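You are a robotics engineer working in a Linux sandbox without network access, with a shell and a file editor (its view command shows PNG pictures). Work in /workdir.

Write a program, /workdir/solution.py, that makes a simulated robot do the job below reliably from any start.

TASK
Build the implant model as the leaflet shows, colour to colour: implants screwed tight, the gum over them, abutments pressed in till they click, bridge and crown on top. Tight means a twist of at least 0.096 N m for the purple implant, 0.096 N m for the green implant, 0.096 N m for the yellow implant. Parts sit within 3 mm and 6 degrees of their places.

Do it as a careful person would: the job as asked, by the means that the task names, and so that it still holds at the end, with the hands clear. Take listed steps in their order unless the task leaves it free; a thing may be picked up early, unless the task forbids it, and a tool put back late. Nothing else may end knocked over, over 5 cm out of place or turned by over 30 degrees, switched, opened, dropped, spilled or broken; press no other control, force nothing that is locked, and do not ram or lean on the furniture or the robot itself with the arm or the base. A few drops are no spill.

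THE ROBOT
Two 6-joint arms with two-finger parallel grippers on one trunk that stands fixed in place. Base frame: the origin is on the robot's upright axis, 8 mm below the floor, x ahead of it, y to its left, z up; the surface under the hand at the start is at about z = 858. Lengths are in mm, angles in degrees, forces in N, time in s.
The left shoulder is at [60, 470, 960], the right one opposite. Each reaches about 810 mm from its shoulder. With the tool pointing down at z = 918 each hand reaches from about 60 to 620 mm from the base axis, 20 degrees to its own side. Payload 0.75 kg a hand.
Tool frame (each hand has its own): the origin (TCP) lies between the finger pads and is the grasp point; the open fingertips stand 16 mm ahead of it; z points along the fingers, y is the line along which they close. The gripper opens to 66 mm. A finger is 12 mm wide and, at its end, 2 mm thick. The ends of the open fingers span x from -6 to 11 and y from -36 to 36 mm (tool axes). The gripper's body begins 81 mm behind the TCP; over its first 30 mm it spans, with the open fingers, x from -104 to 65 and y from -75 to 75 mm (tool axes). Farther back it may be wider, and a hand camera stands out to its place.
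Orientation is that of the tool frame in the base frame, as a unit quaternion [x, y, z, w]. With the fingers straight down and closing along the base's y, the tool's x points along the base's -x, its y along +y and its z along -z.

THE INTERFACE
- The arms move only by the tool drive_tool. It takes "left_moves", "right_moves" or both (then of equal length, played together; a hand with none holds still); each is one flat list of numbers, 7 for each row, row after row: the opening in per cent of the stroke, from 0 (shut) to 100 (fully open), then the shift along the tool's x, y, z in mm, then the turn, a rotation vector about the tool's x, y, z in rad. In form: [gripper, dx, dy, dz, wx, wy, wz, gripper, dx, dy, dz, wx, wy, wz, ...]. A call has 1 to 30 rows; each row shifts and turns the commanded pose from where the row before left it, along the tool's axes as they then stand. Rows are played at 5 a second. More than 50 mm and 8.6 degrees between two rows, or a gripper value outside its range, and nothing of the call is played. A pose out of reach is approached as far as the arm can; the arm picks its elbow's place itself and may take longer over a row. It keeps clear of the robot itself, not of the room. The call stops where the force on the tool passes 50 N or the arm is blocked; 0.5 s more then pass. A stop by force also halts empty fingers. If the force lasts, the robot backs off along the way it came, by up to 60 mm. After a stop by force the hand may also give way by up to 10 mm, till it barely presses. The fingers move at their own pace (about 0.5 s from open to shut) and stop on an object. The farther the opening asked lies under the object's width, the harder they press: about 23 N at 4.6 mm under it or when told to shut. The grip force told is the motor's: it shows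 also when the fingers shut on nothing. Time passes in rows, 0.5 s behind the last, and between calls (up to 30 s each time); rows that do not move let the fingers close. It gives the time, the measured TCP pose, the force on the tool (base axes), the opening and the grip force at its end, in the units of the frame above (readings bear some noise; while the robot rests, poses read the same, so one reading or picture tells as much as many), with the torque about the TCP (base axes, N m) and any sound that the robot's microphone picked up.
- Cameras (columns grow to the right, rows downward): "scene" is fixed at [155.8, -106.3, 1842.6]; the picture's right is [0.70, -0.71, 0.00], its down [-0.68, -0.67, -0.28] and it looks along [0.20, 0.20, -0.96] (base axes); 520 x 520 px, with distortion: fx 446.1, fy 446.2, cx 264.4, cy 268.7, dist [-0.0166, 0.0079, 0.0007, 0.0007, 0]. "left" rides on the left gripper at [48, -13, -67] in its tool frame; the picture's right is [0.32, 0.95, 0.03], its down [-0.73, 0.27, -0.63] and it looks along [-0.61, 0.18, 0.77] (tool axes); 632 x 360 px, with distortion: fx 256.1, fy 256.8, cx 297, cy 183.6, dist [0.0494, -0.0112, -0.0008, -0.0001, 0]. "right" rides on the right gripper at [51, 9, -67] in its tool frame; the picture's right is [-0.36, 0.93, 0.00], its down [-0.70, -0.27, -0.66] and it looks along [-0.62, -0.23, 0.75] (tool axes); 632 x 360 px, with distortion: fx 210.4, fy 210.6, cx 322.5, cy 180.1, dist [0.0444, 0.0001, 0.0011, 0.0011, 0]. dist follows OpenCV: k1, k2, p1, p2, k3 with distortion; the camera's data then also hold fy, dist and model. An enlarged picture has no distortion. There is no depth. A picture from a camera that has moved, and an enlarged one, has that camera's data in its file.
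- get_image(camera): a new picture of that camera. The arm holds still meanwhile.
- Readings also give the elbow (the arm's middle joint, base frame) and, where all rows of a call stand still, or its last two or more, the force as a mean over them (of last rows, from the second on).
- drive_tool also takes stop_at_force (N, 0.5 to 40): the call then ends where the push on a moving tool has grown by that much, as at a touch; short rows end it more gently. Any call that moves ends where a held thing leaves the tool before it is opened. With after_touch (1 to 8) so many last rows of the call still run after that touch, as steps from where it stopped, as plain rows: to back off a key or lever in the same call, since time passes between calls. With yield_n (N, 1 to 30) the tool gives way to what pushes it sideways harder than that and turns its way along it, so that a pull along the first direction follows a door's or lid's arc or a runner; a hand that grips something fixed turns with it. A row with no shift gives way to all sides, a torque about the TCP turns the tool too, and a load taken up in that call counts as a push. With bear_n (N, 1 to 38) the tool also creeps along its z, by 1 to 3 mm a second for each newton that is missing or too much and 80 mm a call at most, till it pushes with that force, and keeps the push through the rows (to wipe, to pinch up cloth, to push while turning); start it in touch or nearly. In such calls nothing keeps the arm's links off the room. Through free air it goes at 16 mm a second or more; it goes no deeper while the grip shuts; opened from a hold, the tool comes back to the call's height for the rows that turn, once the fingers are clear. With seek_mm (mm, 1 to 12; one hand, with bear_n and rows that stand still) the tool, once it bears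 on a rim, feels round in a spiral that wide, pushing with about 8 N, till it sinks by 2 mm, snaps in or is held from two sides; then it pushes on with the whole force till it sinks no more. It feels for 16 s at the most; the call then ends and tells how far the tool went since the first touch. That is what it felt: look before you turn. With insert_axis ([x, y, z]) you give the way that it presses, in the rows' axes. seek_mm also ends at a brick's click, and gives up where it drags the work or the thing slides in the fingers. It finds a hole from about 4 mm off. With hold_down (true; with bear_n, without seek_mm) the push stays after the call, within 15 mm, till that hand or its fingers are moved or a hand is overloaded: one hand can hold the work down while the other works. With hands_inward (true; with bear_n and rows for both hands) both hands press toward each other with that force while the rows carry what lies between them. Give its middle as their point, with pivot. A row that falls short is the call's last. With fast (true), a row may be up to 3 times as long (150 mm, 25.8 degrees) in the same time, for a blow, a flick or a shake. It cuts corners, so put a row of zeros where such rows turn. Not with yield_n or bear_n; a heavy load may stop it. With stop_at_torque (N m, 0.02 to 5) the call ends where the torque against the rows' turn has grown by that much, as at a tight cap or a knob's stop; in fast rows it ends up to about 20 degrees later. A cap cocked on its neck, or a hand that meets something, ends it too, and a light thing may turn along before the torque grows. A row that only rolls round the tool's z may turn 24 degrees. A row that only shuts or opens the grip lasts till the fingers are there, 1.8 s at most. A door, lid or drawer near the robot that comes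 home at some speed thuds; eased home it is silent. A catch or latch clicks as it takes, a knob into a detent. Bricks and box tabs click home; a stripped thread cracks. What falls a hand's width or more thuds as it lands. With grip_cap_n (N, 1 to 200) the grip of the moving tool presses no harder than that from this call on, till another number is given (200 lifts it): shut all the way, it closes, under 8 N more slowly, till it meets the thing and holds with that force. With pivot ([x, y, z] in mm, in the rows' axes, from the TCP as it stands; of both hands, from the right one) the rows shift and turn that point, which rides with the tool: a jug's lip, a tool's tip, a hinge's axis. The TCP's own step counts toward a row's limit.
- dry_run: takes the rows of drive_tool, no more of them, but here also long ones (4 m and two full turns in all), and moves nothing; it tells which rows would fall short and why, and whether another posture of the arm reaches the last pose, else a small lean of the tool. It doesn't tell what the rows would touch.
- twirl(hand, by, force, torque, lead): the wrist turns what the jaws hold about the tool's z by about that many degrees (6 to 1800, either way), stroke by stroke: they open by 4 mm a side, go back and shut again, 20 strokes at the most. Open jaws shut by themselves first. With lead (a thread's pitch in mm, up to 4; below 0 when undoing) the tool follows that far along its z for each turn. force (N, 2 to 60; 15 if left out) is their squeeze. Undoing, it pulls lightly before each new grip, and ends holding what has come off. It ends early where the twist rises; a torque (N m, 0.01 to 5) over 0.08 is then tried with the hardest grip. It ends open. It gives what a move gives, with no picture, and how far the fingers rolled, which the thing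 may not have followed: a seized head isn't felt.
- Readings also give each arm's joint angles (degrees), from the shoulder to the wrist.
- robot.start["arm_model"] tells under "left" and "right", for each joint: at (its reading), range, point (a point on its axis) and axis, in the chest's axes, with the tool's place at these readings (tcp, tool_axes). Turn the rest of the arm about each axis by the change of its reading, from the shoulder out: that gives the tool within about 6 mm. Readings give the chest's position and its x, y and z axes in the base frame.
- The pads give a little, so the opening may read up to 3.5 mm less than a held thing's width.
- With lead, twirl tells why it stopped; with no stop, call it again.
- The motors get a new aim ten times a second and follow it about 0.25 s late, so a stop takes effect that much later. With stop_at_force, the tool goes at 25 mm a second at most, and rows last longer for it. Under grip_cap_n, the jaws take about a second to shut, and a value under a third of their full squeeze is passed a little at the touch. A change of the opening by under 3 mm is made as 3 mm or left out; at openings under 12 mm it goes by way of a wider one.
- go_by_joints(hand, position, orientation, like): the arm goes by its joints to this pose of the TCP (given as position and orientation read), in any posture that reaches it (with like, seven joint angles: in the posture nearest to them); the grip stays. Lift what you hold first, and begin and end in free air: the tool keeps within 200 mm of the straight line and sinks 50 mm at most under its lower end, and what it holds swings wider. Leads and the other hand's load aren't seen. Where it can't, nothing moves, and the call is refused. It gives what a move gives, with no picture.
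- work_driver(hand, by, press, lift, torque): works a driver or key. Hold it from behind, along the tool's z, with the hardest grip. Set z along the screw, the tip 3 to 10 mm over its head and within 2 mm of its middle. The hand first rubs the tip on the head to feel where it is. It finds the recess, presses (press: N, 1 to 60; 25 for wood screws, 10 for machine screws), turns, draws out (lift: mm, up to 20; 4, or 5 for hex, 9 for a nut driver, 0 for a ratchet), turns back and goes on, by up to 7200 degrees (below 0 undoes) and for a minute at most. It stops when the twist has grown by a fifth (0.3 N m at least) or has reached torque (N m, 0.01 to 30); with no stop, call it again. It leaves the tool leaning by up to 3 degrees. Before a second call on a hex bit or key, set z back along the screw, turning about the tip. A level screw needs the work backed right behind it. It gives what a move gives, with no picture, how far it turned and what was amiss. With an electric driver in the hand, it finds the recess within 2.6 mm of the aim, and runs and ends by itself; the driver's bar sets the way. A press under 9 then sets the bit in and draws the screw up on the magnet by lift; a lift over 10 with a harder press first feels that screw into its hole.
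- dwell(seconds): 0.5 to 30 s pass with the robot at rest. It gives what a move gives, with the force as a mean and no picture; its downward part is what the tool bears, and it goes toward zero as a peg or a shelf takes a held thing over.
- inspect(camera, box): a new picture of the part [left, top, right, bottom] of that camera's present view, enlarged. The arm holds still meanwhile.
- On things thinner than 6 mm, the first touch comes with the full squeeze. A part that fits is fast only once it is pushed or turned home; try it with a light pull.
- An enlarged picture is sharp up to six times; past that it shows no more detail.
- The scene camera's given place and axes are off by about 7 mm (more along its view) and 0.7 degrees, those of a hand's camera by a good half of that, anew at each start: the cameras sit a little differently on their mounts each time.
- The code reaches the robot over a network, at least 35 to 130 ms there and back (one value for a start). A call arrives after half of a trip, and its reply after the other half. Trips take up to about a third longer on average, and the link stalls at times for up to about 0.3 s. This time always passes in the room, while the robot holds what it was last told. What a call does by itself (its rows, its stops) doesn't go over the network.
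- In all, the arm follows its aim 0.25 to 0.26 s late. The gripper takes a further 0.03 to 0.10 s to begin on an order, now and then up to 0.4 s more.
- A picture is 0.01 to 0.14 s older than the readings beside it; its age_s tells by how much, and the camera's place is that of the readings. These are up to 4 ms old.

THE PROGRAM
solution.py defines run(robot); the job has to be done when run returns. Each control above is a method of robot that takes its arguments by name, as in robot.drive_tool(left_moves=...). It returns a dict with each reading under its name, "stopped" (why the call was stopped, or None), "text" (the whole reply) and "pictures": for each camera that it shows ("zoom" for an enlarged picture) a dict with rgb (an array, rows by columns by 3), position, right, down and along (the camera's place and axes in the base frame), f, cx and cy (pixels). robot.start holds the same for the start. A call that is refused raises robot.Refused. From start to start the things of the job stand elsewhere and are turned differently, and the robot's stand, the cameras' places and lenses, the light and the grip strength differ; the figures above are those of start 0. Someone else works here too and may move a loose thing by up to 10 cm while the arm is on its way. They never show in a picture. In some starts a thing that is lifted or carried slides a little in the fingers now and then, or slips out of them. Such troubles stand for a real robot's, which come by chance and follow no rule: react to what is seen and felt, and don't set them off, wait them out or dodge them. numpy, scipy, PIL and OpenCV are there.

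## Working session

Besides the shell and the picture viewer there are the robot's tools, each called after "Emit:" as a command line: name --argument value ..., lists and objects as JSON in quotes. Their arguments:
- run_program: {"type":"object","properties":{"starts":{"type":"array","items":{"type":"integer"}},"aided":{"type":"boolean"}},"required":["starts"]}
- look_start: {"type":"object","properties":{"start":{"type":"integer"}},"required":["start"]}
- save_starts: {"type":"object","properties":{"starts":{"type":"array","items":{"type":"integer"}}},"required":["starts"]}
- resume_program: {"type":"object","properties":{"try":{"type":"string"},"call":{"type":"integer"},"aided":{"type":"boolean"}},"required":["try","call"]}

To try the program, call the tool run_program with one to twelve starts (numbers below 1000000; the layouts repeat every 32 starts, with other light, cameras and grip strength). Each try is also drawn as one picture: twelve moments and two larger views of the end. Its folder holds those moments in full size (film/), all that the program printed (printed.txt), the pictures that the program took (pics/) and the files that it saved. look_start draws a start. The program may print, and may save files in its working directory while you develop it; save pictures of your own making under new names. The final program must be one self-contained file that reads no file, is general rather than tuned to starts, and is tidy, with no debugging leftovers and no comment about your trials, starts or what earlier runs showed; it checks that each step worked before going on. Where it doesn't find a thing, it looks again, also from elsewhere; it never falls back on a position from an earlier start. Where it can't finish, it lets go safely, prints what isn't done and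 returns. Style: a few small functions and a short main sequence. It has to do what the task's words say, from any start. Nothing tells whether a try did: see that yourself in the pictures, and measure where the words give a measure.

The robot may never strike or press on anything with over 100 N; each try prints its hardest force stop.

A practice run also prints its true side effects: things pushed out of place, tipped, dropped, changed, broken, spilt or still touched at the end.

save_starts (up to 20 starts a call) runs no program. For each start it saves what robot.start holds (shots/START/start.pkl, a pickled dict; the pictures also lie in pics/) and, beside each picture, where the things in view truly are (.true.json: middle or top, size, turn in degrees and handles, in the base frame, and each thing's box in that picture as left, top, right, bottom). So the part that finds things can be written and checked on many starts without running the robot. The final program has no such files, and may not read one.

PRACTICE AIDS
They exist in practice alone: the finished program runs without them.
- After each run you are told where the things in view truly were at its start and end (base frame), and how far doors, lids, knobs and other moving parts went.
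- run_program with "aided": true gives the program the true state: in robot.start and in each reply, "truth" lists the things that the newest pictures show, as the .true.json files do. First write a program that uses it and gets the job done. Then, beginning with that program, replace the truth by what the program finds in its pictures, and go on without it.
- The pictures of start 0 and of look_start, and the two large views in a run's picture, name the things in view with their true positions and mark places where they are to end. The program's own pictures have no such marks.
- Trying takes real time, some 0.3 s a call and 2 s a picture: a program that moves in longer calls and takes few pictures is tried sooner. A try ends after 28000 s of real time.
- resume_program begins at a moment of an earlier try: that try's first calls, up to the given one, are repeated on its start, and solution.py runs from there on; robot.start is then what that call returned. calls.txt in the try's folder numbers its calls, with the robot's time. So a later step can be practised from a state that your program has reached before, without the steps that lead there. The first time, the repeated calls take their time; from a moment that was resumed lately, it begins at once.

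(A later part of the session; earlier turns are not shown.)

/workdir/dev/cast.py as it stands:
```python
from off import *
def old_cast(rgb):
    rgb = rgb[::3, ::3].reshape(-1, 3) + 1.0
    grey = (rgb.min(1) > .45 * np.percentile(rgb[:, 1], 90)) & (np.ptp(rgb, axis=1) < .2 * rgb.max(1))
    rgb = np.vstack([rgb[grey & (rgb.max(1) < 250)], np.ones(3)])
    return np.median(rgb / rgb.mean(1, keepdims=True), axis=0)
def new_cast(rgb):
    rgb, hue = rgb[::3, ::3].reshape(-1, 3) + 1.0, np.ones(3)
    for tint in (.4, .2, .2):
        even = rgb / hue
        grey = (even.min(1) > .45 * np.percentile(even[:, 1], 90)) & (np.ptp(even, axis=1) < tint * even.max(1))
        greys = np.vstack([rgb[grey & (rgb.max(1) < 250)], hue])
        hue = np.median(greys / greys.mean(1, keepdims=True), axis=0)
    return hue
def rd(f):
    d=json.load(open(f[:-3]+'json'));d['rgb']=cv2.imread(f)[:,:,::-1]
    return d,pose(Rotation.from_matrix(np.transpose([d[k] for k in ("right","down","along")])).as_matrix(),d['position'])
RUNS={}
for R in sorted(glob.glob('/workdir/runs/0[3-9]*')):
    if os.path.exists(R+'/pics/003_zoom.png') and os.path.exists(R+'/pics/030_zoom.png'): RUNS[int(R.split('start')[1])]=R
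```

```bash
cd /workdir; ls; ls src; wc -l src/*
```

```text
build.py
dev
exp
mont.py
o.sh
pics
runs
s.sh
shots
solution.py
src
start0
sub.py
tmp
tools_montage.py
10_geometry.py
20_shapes.py
30_vision.py
40_things.py
50_arm.py
60_bench.py
70_plan.py
80_handle.py
90_task.py
   70 src/10_geometry.py
   76 src/20_shapes.py
  263 src/30_vision.py
  142 src/40_things.py
  257 src/50_arm.py
  398 src/60_bench.py
  224 src/70_plan.py
  251 src/80_handle.py
  281 src/90_task.py
 1962 total
```

```bash
cd /workdir; grep -n "def find_leaflet" -A75 src/*.py | cut -d- -f3- | head -130; cat dev/leaf.py
```

```text
src/60_bench.py:205:def find_leaflet(bench):
    """Fits the leaflet, which stands behind the jaw and has a size of its own."""
    def match(guess, scale):
        leaflet.resize(scale)
        place, score = leaflet.fit(overlay(leaflet.shape, guess, view, 40)[0], view, [40, 40, 3, 1, 1, 8], 25)
        return score - max(norm(place[:3, 3] - behind) - 100, 0) / 250, place, scale

    leaflet, behind = bench.things["leaflet"], bench.jaw.place[:3, 3] + [260, 130, 0]
    view = bench.scene.look([behind + 100 * Z], 380).behind(bench.solids(leaflet))
    guesses = [pose(turn(Z, yaw), behind + [x, y, 0])
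               for x, y, yaw in itertools.product((-25, 25), (-60, 0, 60), range(-110, -69, 10))]
    place = max((match(guess, .99) for guess in guesses), key=lambda found: found[0])[1]
    _, leaflet.place, scale = max((match(place, scale) for scale in (.95, .975, 1, 1.025)), key=lambda found: found[0])
    leaflet.resize(scale)


def find_lamps(bench):
    """The places of the lamps; one may stand on either side of the leaflet, which may hide it from the scene camera."""
    for lamp, side in ((bench.things["left lamp"], -1), (bench.things["right lamp"], 1)):
        spot = apply(bench.things["leaflet"].place, 280 * side * X)
        seen = search(bench, lamp, bench.scene, [bench.scene.look([spot], 200)])
        if seen or any(peek(bench, lamp, spot, distances) for distances in ((200, 450), (450, 550))):
            yield lamp.place
        park(bench)


def survey(bench):
    find_leaflet(bench)
    bench.fence_off(pole_model, list(find_lamps(bench)))
    views = overview(bench)
    for kind in ("stand", "gum", "bridge", "crown", "implant", "abutment"):
        for thing in bench.things.values():
            if thing.kind == kind:
                search(bench, thing, bench.scene, views)
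    feet = np.vstack([t.corners() for t in bench.things.values() if t.place is not None])[:, :2]
    bench.top = Piece([(*foot, z) for foot in feet[ConvexHull(feet).vertices] for z in (0, 2000)])


def stays(bench, thing, views):
    """Whether one of the views shows a thing where it is thought to be."""
    return thing.place is not None and any(
        fit(thing.shape, thing.place, view.behind(bench.solids(thing)), [2, 2, 1, 1, 1, 2], 3)[1] > .6
        for view in views if view.holds(view.project(thing.middle())))


def peek(bench, thing, spot, distances=(200, 300)):
    """Looks for a thing round a spot with the nearer hand's camera."""
    arm = bench.nearest_arm(spot)
    park(bench, bench.other(arm))
    arm.opening = WIDEST
    posture = view_along(bench, arm, spot, distances, -Z)
    return travel(bench, arm, posture) and search(bench, thing, arm.camera, [arm.camera.look()])


def sweep(bench, thing):
    """Looks for a thing with the hands' cameras, all over the table."""
    spots = [bench.jaw.place[:3, 3] + [x, y, 0] for x in (0, 140) for y in range(-375, 400, 150)]
    spots.sort(key=lambda spot: spot[1] if thing.place is None else norm(spot - thing.middle()))
    return any(peek(bench, thing, spot) for spot in spots)


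def refresh(bench, wanted):
    """With the arms out of the way, finds again whatever is no longer in its place."""
    for _ in range(2):
        park(bench)
        views = overview(bench)
        lost = [t for t in bench.things.values() if t.level is None and t.kind not in ("leaflet", "lamp")
                and not (stays(bench, t, views) or search(bench, t, bench.scene, views))]
        lost = [t for t in lost if (t is wanted or t.place is None) and not sweep(bench, t)]
        if wanted not in lost:
            return
        for thing in bench.rivals(wanted):
            thing.place = None
    raise Trouble(f"the {wanted.name} was not found")


from cast import *
from multiprocessing import Pool
RUNS={}
for f in sorted(glob.glob('/workdir/runs/0[3-9]*/out.txt')):
    run=f.split('/')[-2]
    if int(run[:3])>=40 and re.search(r'= leaflet .*err \[',open(f).read()) and glob.glob(f[:-7]+'fits/*leaflet.jpg') and glob.glob(f[:-7]+'pics/*zoom.png') and glob.glob(f[:-7]+'state*'): RUNS[int(run.split('start')[1])]=run
def case(run):
    R='/workdir/runs/'+run;b=load(run,0);t=open(R+'/out.txt').read()
    num=lambda s:np.array(s.replace(',',' ').split(),float)
    m=re.search(r'= jaw \[([^\]]*)\].* h([-\d.]+) .*true \[([^\]]*)\]',t);b.jaw.place=pose(turn(Z,float(m.group(2))),num(m.group(1)));o=b.jaw.middle()-num(m.group(3))
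    m=re.search(r'= leaflet .*true \[([^\]]*)\] \d+ ([-\d.]+)',t)
    fs=sorted(glob.glob(R+'/pics/*_zoom.png'),key=lambda f:int(f.split('/')[-1].split('_')[0]))
    b.scene.whites=[colour_cast(View(*rd(f),1)) for f in fs[:3]]
    v=view_of(run,b,int(os.path.basename(glob.glob(R+'/fits/*leaflet.jpg')[0])[:4]),'scene')
    for x in b.things.values():
        if x is not b.jaw: x.place=None
    b.scene.look=lambda *a,**k:v
    return b,v,num(m.group(1))+o,float(m.group(2))
def one(run):
    b,v,true,yaw=case(run);s=FIND[0](b);L=b.things['leaflet']
    return run,round(norm((L.middle()-true)[:2])),round(heading(L.place[:,0])-yaw),s and round(s,2),(true-b.jaw.place[:3,3])[:2],yaw
FIND=[find_leaflet]
def evaluate(f):
    FIND[0]=f;cv2.setNumThreads(1)
    with Pool(os.cpu_count()) as p: return p.map(one,list(RUNS.values()))
```

```bash
cd /workdir; cat src/60_bench.py
```

```text
# ---------------------------------------------------------------- the bench: what is where, and ways between it


class Trouble(Exception):
    """A step that can't be done."""


class Bench:
    def __init__(self, robot):
        self.robot, self.scene = robot, Camera(robot, "scene")
        self.arms = [Arm(robot, "left"), Arm(robot, "right")]
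        self.things, self.homes = make_things(), {}
        self.jaw, self.table, self.top, self.fences = self.things["jaw"], 850.0, None, []

    def fence_off(self, model, places):
        """Sets what the arms keep clear of besides the things."""
        self.fences = [(Shape(trunk_model()), np.eye(4))] + [(Shape(model()), place) for place in places]

    def other(self, arm):
        return self.arms[arm is self.arms[0]]

    def nearest_arm(self, point):
        return min(self.arms, key=lambda arm: norm(arm.shoulder - point))

    def grow(self, factor):
        for thing in self.things.values():
            thing.resize(1 if thing.kind == "lamp" else thing.scale * factor)

    def seat(self, part, level):
        """The pose of a part over its place, at a level above the jaw's top."""
        x = {"gum": 0, "bridge": 21, "crown": HOLE_X["yellow"]}.get(part.kind, HOLE_X.get(part.colour))
        return self.jaw.place @ pose(position=part.scale * np.array([x, 0, JAW_TOP + level]))

    def fix(self, part, level):
        """Notes a part as mounted; the gum counts as a piece of the jaw from then on."""
        part.level, part.place = level, self.seat(part, level)
        if part.kind == "gum":
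            self.jaw.models[0] += [(corners + JAW_TOP * Z, *rest) for corners, *rest in part.models[0]]
            self.jaw.colour, part.place = part.colour, None
            self.jaw.resize(self.jaw.scale)

    def found(self, thing, place):
        thing.place = place
        self.homes.setdefault(thing, place)
        for part in self.things.values():
            if part.level is not None and part.place is not None:
                part.place = self.seat(part, part.level)

    def loose(self, without):
        """The things, but one, that may be lifted."""
        return [t for t in self.things.values() if t.place is not None and t.level is None and t is not without
                and t.kind not in ("jaw", "leaflet", "lamp")]

    def rivals(self, thing):
        """The things that this one may be mistaken for."""
        return [t for t in self.things.values()
                if t.colour == thing.colour and t is not thing and t.level is None and t.kind != "lamp"]

    def solids(self, *without):
        things = [(t.shape, t.place) for t in self.things.values() if t.place is not None and t not in without]
        return things + [body for arm in self.arms if arm not in without for body in arm.bodies()]

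    def room(self, arm, joints, opening, without=(), load=None):
        """For each posture, the arm's least gap to the things, and to the table."""
        points, radii = arm.balls(joints, opening, load)
        flat, sizes = points.reshape(-1, 3), np.tile(radii, len(points))
        gaps = [shape.room(place, flat, sizes) for shape, place in self.solids(arm, *without) + self.fences]
        return np.min(gaps, axis=0).reshape(len(points), -1).min(1), (points[..., 2] - radii).min(1) - self.table


def routes(arm, goal):
    yield [goal]
    for lift in (25, 50, 90, 150):
        yield [arm.dipped((arm.joints + goal) / 2, -lift), goal]
        yield [arm.dipped(arm.joints, -lift), arm.dipped(goal, -lift), goal]
    for lift, shoulder, elbow in itertools.product((50, 120), (-15, -40), (80, 110)):
        tucked = [np.r_[end[0], shoulder, elbow, end[3:]] for end in (arm.joints, goal)]
        yield [arm.dipped(arm.joints, -lift), *tucked, arm.dipped(goal, -lift), goal]
    random = np.random.default_rng(0)
    for spread in np.linspace(5, 30, 150):
        first, last = arm.dipped(arm.joints, -random.uniform(0, 80)), arm.dipped(goal, -random.uniform(0, 80))
        between = np.linspace(first, last, 5)[1:-1:2] + random.normal(0, spread, (2, 6))
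        yield [first, *np.clip(between, LOWEST, HIGHEST), last, goal]


def attainable(bench, arm, joints, overlap):
    """Whether a posture passes the joints' limits, and reaches into things, by less than the overlap."""
    gaps = bench.room(arm, joints[None], arm.spread(), [arm.held])
    return joint_margin(joints) > -overlap and np.min(gaps) > -overlap


def travel(bench, arm, goal):
    """Takes an arm to a posture by the lowest way that keeps clear of everything."""
    if not attainable(bench, arm, goal, 6):
        return False
    best, least = None, 12.0
    for route in routes(arm, goal):
        postures = subdivide(np.array([arm.joints, *route]))
        things, table = bench.room(arm, postures, arm.spread(), [arm.held], arm.load())
        gaps = np.minimum(things, table - 8)
        gone = np.r_[0, np.cumsum(abs(np.diff(postures, axis=0)).max(1))]
        lack = np.max(np.minimum(18, np.minimum(gaps[0] + gone / 2, gaps[-1] + (gone[-1] - gone) / 2)) - gaps)
        if lack < least:
            best, least = route, lack - 1
        if lack < 1:
            break
    return best is not None and arm.follow(best, .7 if arm.held else 1)


def park(bench, *arms):
    for arm in arms or bench.arms:
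        if abs(arm.joints - arm.parked).max() > 8:
            if not any(travel(bench, arm, arm.parked) for _ in range(3)):
                raise Trouble(f"the {arm.name} arm found no free way back")
            arm.jump(arm.parked)


# ---------------------------------------------------------------- finding things

AREAS = {"jaw": (3000, 25000), "gum": (1500, 16000), "bridge": (1500, 12000), "crown": (400, 5000),
         "stand": (1200, 25000), "lamp": (2000, 16000), "implant": (60, 2500), "abutment": (40, 2000)}


def in_place(bench, thing, view, spot):
    """The best pose and score of a part as it sits or leans in its place, if that is near the spot."""
    if thing.kind not in SEATED or norm((bench.seat(thing, 0)[:3, 3] - spot)[:2]) > 60:
        return None, 0
    leaning = bench.seat(thing, ENTRY[thing.kind] - 3) @ pose(np.array(attitudes(10, 60) + attitudes(32, 30)))
    starts = [bench.seat(thing, SEATED[thing.kind]), *(leaning if thing.round else [])]
    slack = [2, 2, 2, 8, 8, 8] if thing.round else [2, 2, 2, 1, 1, 8]
    return max((fit_seen(thing, start, view, slack, 4) for start in starts), key=lambda found: found[1])


def fit_seen(thing, start, view, slack, reach):
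    """A fit that counts less if most of the thing is hidden."""
    place, score = thing.fit(start, view, slack, reach)
    if .3 < score < .8:
        place, score = thing.fit(place, view, slack, 3)
    seen, whole = outline(thing.shape, place, view)
    return place, score * min(1, len(seen) / (.4 * whole + 1))


def recognise(bench, thing, view, spot, way, *ignored):
    """Tries the attitudes of a thing on the patch near a spot; returns the best pose and its score."""
    view.behind(bench.solids(thing, *ignored))
    reach, best = .7 * thing.shape.radius, in_place(bench, thing, view, spot)
    every = thing.attitudes + thing.odd if thing.odd else []
    for rotations, on_top, doubt in ((thing.attitudes, False, 0), (thing.odd, False, .04), (every, True, .08)):
        slack = [10, 10, 10, 20, 20, 20] if thing.round or doubt else [15, 15, 4, 1, 1, 10]
        guesses = [thing.resting(turn(Z, way) @ rotation, spot, bench.table) for rotation in rotations]
        guesses = [overlay(thing.shape, grounded(bench, thing, guess, view, on_top), view, reach) for guess in guesses]
        for guess, _ in sorted(guesses, key=lambda guess: -guess[1])[:6]:
            place, score = fit_seen(thing, grounded(bench, thing, guess, view, on_top), view, slack, 4 + reach / 10)
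            if score - doubt > best[1]:
                far = norm(place[:3, 3] - view.eye) > 400
                best = grounded(bench, thing, place, view, on_top) if far else place, score - doubt
            if best[1] > .85:
                return best
    return best


def grounded(bench, thing, place, view, on_top):
    """Slides a pose along the sight line to the table, or as far above it as keeps it out of the other things.

    With on_top, it ends in front of them all."""
    core = apply(place, {"implant": 37, "abutment": 16}.get(thing.kind, 8) * thing.scale * Z)
    lifts = np.arange(0, 120 if thing.odd else 1, 1.5) + bench.table - thing.lowest(place)
    steps = np.outer(lifts, (core - view.eye) / min(core[2] - view.eye[2], -1))
    free = np.ones(len(steps), bool)
    for other in bench.things.values():
        if other.kind in ("jaw", "stand", "gum") and other.place is not None:
            free &= other.shape.room(other.place, core + steps, np.full(len(steps), 5.0)) > 0
    return shifted(place, steps[np.argmax(np.minimum.accumulate(free[::-1])[::-1] if on_top else free)])


def search(bench, thing, camera, views):
    """Looks closely at each patch in the views that may be the thing; sets its place if it is found.

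    A patch counts the less, the better it also suits another thing of that colour."""
    level, radius = bench.table + min(thing.shape.half[2], 25), min(thing.shape.radius, 120)
    spots, best = [], (None, 0)
    for view in views:
        for spot, way in blobs(view.behind(bench.solids(thing)), thing.colour, level, AREAS[thing.kind]):
            if 180 < spot[0] < 850 and all(norm(spot - other) > 12 for other, _ in spots):
                spots.append((spot, way))
    last_seen = [350, 0, 0] if thing.place is None else thing.middle()
    for spot, way in sorted(spots, key=lambda s: norm(s[0] - last_seen)):
        view = camera.look([spot], 1.2 * radius + 15)
        place, score = recognise(bench, thing, view, spot, way)
        if score > .6:
            rival = max([.5] + [recognise(bench, other, view, spot, way, thing)[1] for other in bench.rivals(thing)])
            if score > rival - .06 * (score > .8):
                best = max(best, (place, score - (rival - .5) / 2), key=lambda found: found[1])
        if best[1] > .8:
            break
    if best[0] is not None:
        bench.found(thing, best[0])
    return best[0] is not None


def overview(bench):
    return [bench.scene.look([[480, y, bench.table]], 290, balance=True) for y in (0, 300, -280)]


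def find_leaflet(bench):
    """Fits the leaflet, which stands behind the jaw and has a size of its own."""
    def match(guess, scale):
        leaflet.resize(scale)
        place, score = leaflet.fit(overlay(leaflet.shape, guess, view, 40)[0], view, [40, 40, 3, 1, 1, 8], 25)
        return score - max(norm(place[:3, 3] - behind) - 100, 0) / 250, place, scale

    leaflet, behind = bench.things["leaflet"], bench.jaw.place[:3, 3] + [260, 130, 0]
    view = bench.scene.look([behind + 100 * Z], 380).behind(bench.solids(leaflet))
    guesses = [pose(turn(Z, yaw), behind + [x, y, 0])
               for x, y, yaw in itertools.product((-25, 25), (-60, 0, 60), range(-110, -69, 10))]
    place = max((match(guess, .99) for guess in guesses), key=lambda found: found[0])[1]
    _, leaflet.place, scale = max((match(place, scale) for scale in (.95, .975, 1, 1.025)), key=lambda found: found[0])
    leaflet.resize(scale)


def find_lamps(bench):
    """The places of the lamps; one may stand on either side of the leaflet, which may hide it from the scene camera."""
    for lamp, side in ((bench.things["left lamp"], -1), (bench.things["right lamp"], 1)):
        spot = apply(bench.things["leaflet"].place, 280 * side * X)
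        seen = search(bench, lamp, bench.scene, [bench.scene.look([spot], 200)])
        if seen or any(peek(bench, lamp, spot, distances) for distances in ((200, 450), (450, 550))):
            yield lamp.place
        park(bench)


def survey(bench):
    find_leaflet(bench)
    bench.fence_off(pole_model, list(find_lamps(bench)))
    views = overview(bench)
    for kind in ("stand", "gum", "bridge", "crown", "implant", "abutment"):
        for thing in bench.things.values():
            if thing.kind == kind:
                search(bench, thing, bench.scene, views)
    feet = np.vstack([t.corners() for t in bench.things.values() if t.place is not None])[:, :2]
    bench.top = Piece([(*foot, z) for foot in feet[ConvexHull(feet).vertices] for z in (0, 2000)])


def stays(bench, thing, views):
    """Whether one of the views shows a thing where it is thought to be."""
    return thing.place is not None and any(
        fit(thing.shape, thing.place, view.behind(bench.solids(thing)), [2, 2, 1, 1, 1, 2], 3)[1] > .6
        for view in views if view.holds(view.project(thing.middle())))


def peek(bench, thing, spot, distances=(200, 300)):
    """Looks for a thing round a spot with the nearer hand's camera."""
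    arm = bench.nearest_arm(spot)
    park(bench, bench.other(arm))
    arm.opening = WIDEST
    posture = view_along(bench, arm, spot, distances, -Z)
    return travel(bench, arm, posture) and search(bench, thing, arm.camera, [arm.camera.look()])


def sweep(bench, thing):
    """Looks for a thing with the hands' cameras, all over the table."""
    spots = [bench.jaw.place[:3, 3] + [x, y, 0] for x in (0, 140) for y in range(-375, 400, 150)]
    spots.sort(key=lambda spot: spot[1] if thing.place is None else norm(spot - thing.middle()))
    return any(peek(bench, thing, spot) for spot in spots)


def refresh(bench, wanted):
    """With the arms out of the way, finds again whatever is no longer in its place."""
    for _ in range(2):
        park(bench)
        views = overview(bench)
        lost = [t for t in bench.things.values() if t.level is None and t.kind not in ("leaflet", "lamp")
                and not (stays(bench, t, views) or search(bench, t, bench.scene, views))]
        lost = [t for t in lost if (t is wanted or t.place is None) and not sweep(bench, t)]
        if wanted not in lost:
            return
        for thing in bench.rivals(wanted):
            thing.place = None
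    raise Trouble(f"the {wanted.name} was not found")


# ---------------------------------------------------------------- calibration on the jaw


def free(bench, arm, postures, distance):
    """Those of the postures that are within reach and that far from everything."""
    postures = postures[joint_margin(postures) > 0][:500]
    if len(postures):
        postures = postures[np.minimum(*bench.room(arm, postures, arm.spread(), [arm.held], arm.load())) > distance]
    return postures


def viewpoints(bench, arm, target, distances):
    """Free postures in which the hand's camera faces the target."""
    random = np.random.default_rng(0)
    gazes = Rotation.random(20000, rng=random).as_matrix()
    eyes = target - gazes[:, :, 2] * random.uniform(*distances, (len(gazes), 1))
    tools = pose(gazes @ turn(X, -12), eyes) @ inv(arm.camera.mount)
    postures = arm.solve(tools[(gazes[:, 2, 2] < -.5) & (tools[:, 2, 2] < -.4)])
    return free(bench, arm, postures[joint_margin(postures) > 3], 22)


def view_along(bench, arm, target, distances, way):
    """The viewpoint from which the camera looks most nearly that way."""
    return max(viewpoints(bench, arm, target, distances), default=arm.joints,
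               key=lambda joints: (arm.tool_at(joints) @ arm.camera.mount)[:3, 2] @ way)


def unlike(postures, start, count):
    """Some of the postures, as different from each other as may be."""
    chosen = [start]
    for _ in range(min(count, len(postures))):
        chosen.append(postures[norm((postures[:, None] - chosen) * SWEEP, axis=2).min(1).argmax()])
    return chosen[1:]


def sight_jaw(bench, arm):
    """Pictures the jaw from all round; returns the joints and the jaw's pose in the camera for each view."""
    jaw, sights, fingers = bench.jaw, [], []
    postures = unlike(viewpoints(bench, arm, jaw.middle(), (180, 300)), arm.joints, 12)
    while postures:
        postures.sort(key=lambda joints: abs(joints - arm.joints).max())
        if not travel(bench, arm, postures.pop(0)):
            continue
        view = arm.camera.look(balance=True).behind(arm.bodies())
        place = overlay(jaw.shape, jaw.place, view, 60)[0]
        for reach in (12, 8, 3):
            place, score = jaw.fit(place, view, [20, 20, 20, 5, 5, 5], reach)
        if score > .6:
            sights.append((arm, arm.joints, inv(view.camera) @ place))
        place, score = fit(fingertips(arm.width), arm.tool, view.behind([]), [4, 4, 4, .3, .3, .3], 8)
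        fingers.append(inv(view.camera) @ place)
    park(bench, arm)
    return sights, np.median(fingers, axis=0)[:3, 3]


def calibrate(bench):
    """Finds the joints' offsets, the cameras' true seats, the things' size and the table's height."""
    jaw, cameras = bench.jaw, [arm.camera for arm in bench.arms] + [bench.scene]
    view = bench.scene.look(jaw.corners(), 15).behind(bench.solids(jaw))
    from_above, score = jaw.fit(jaw.place, view, [20, 20, 40, 3, 3, 3], 5)
    from_above, trust = inv(view.camera) @ from_above, np.array([1, 1, .5, 2.5, 2.5, 10]) * (score > .4)
    (left, right), fingers = zip(*[sight_jaw(bench, arm) for arm in bench.arms])
    sights, weights = left + right, np.ones((len(left + right), 1))

    def unpack(x):
        mounts = [moved(camera.mount, step) for camera, step in zip(cameras, x[12:30].reshape(3, 6))]
        return x[:12].reshape(2, 6), mounts, pose(turn(Z, x[33]), x[30:33]), 1 + x[34] / 100

    def misses(x):
        offsets, mounts, place, growth = unpack(x)
        seen = [(arm.tool_at(joints + offsets[bench.arms.index(arm)]) @ mounts[bench.arms.index(arm)], sight)
                for arm, joints, sight in sights] + [(mounts[2], from_above)]
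        out = np.array([gap(place, camera @ pose(sight[:3, :3], growth * sight[:3, 3])) for camera, sight in seen])
        return np.r_[np.ravel(out[:-1] * weights / np.repeat([.5, .25], 3)), out[-1] * trust,
                     np.ravel([apply(mount, seen) for mount, seen in zip(mounts, fingers)]) / .5,
                     x[:30] / ([1, .7, .7, 3, 3, 3] * 2 + [4, 4, 4, .5, .5, .5] * 2 + [8, 8, 12, .7, .7, .7])]

    x = np.r_[np.zeros(30), jaw.place[:3, 3], heading(jaw.place[:, 0]), 0]
    for _ in range(3):
        result = least_squares(misses, x, method="lm", x_scale=1.0, max_nfev=300)
        x, spread = result.x, norm(result.fun[:6 * len(sights)].reshape(-1, 6), axis=1, keepdims=True) / weights
        weights = 1 / np.hypot(1, (spread / 4) ** 2)
    offsets, mounts, jaw.place, growth = unpack(x)
    for camera, mount in zip(cameras, mounts):
        camera.mount = mount
    for arm, offset in zip(bench.arms, offsets):
        arm.offsets = arm.offsets + offset
        arm.note(arm.reply)
    bench.grow(growth)
    bench.table, bench.homes[jaw] = jaw.place[2, 3], jaw.place
    return min(len(left), len(right)) > 4 and np.median(spread) < 4


def find_jaw(bench, arm, roll):
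    """Looks for the jaw with the scene camera, or with an arm's from where it began, with the wrist rolled."""
    if arm is None:
        return search(bench, bench.jaw, bench.scene, overview(bench))
    arm.jump(arm.first + np.eye(6)[5] * roll)
    seen = search(bench, bench.jaw, arm.camera, [arm.camera.look(balance=True)])
    arm.jump(arm.parked)
    if seen:
        bench.jaw.place = overlay(bench.jaw.shape, bench.jaw.place, bench.scene.look(bench.jaw.corners(), 60), 60)[0]
    return seen


def prepare(bench):
    for arm in bench.arms:
        arm.jump(arm.parked)
    rolls = itertools.cycle((-40, 0, 40))
    for arm, scale in itertools.product((None, *bench.arms), (.96, .92, 1, .88, 1.04, .94, .98)):
        bench.grow(scale / bench.jaw.scale)
        if find_jaw(bench, arm, next(rolls)):
            bench.fence_off(fence_model, [pose(turn(Z, -90), bench.jaw.place[:3, 3])])
            if calibrate(bench):
                return survey(bench)
    raise Trouble("the jaw model was not seen well enough")
```

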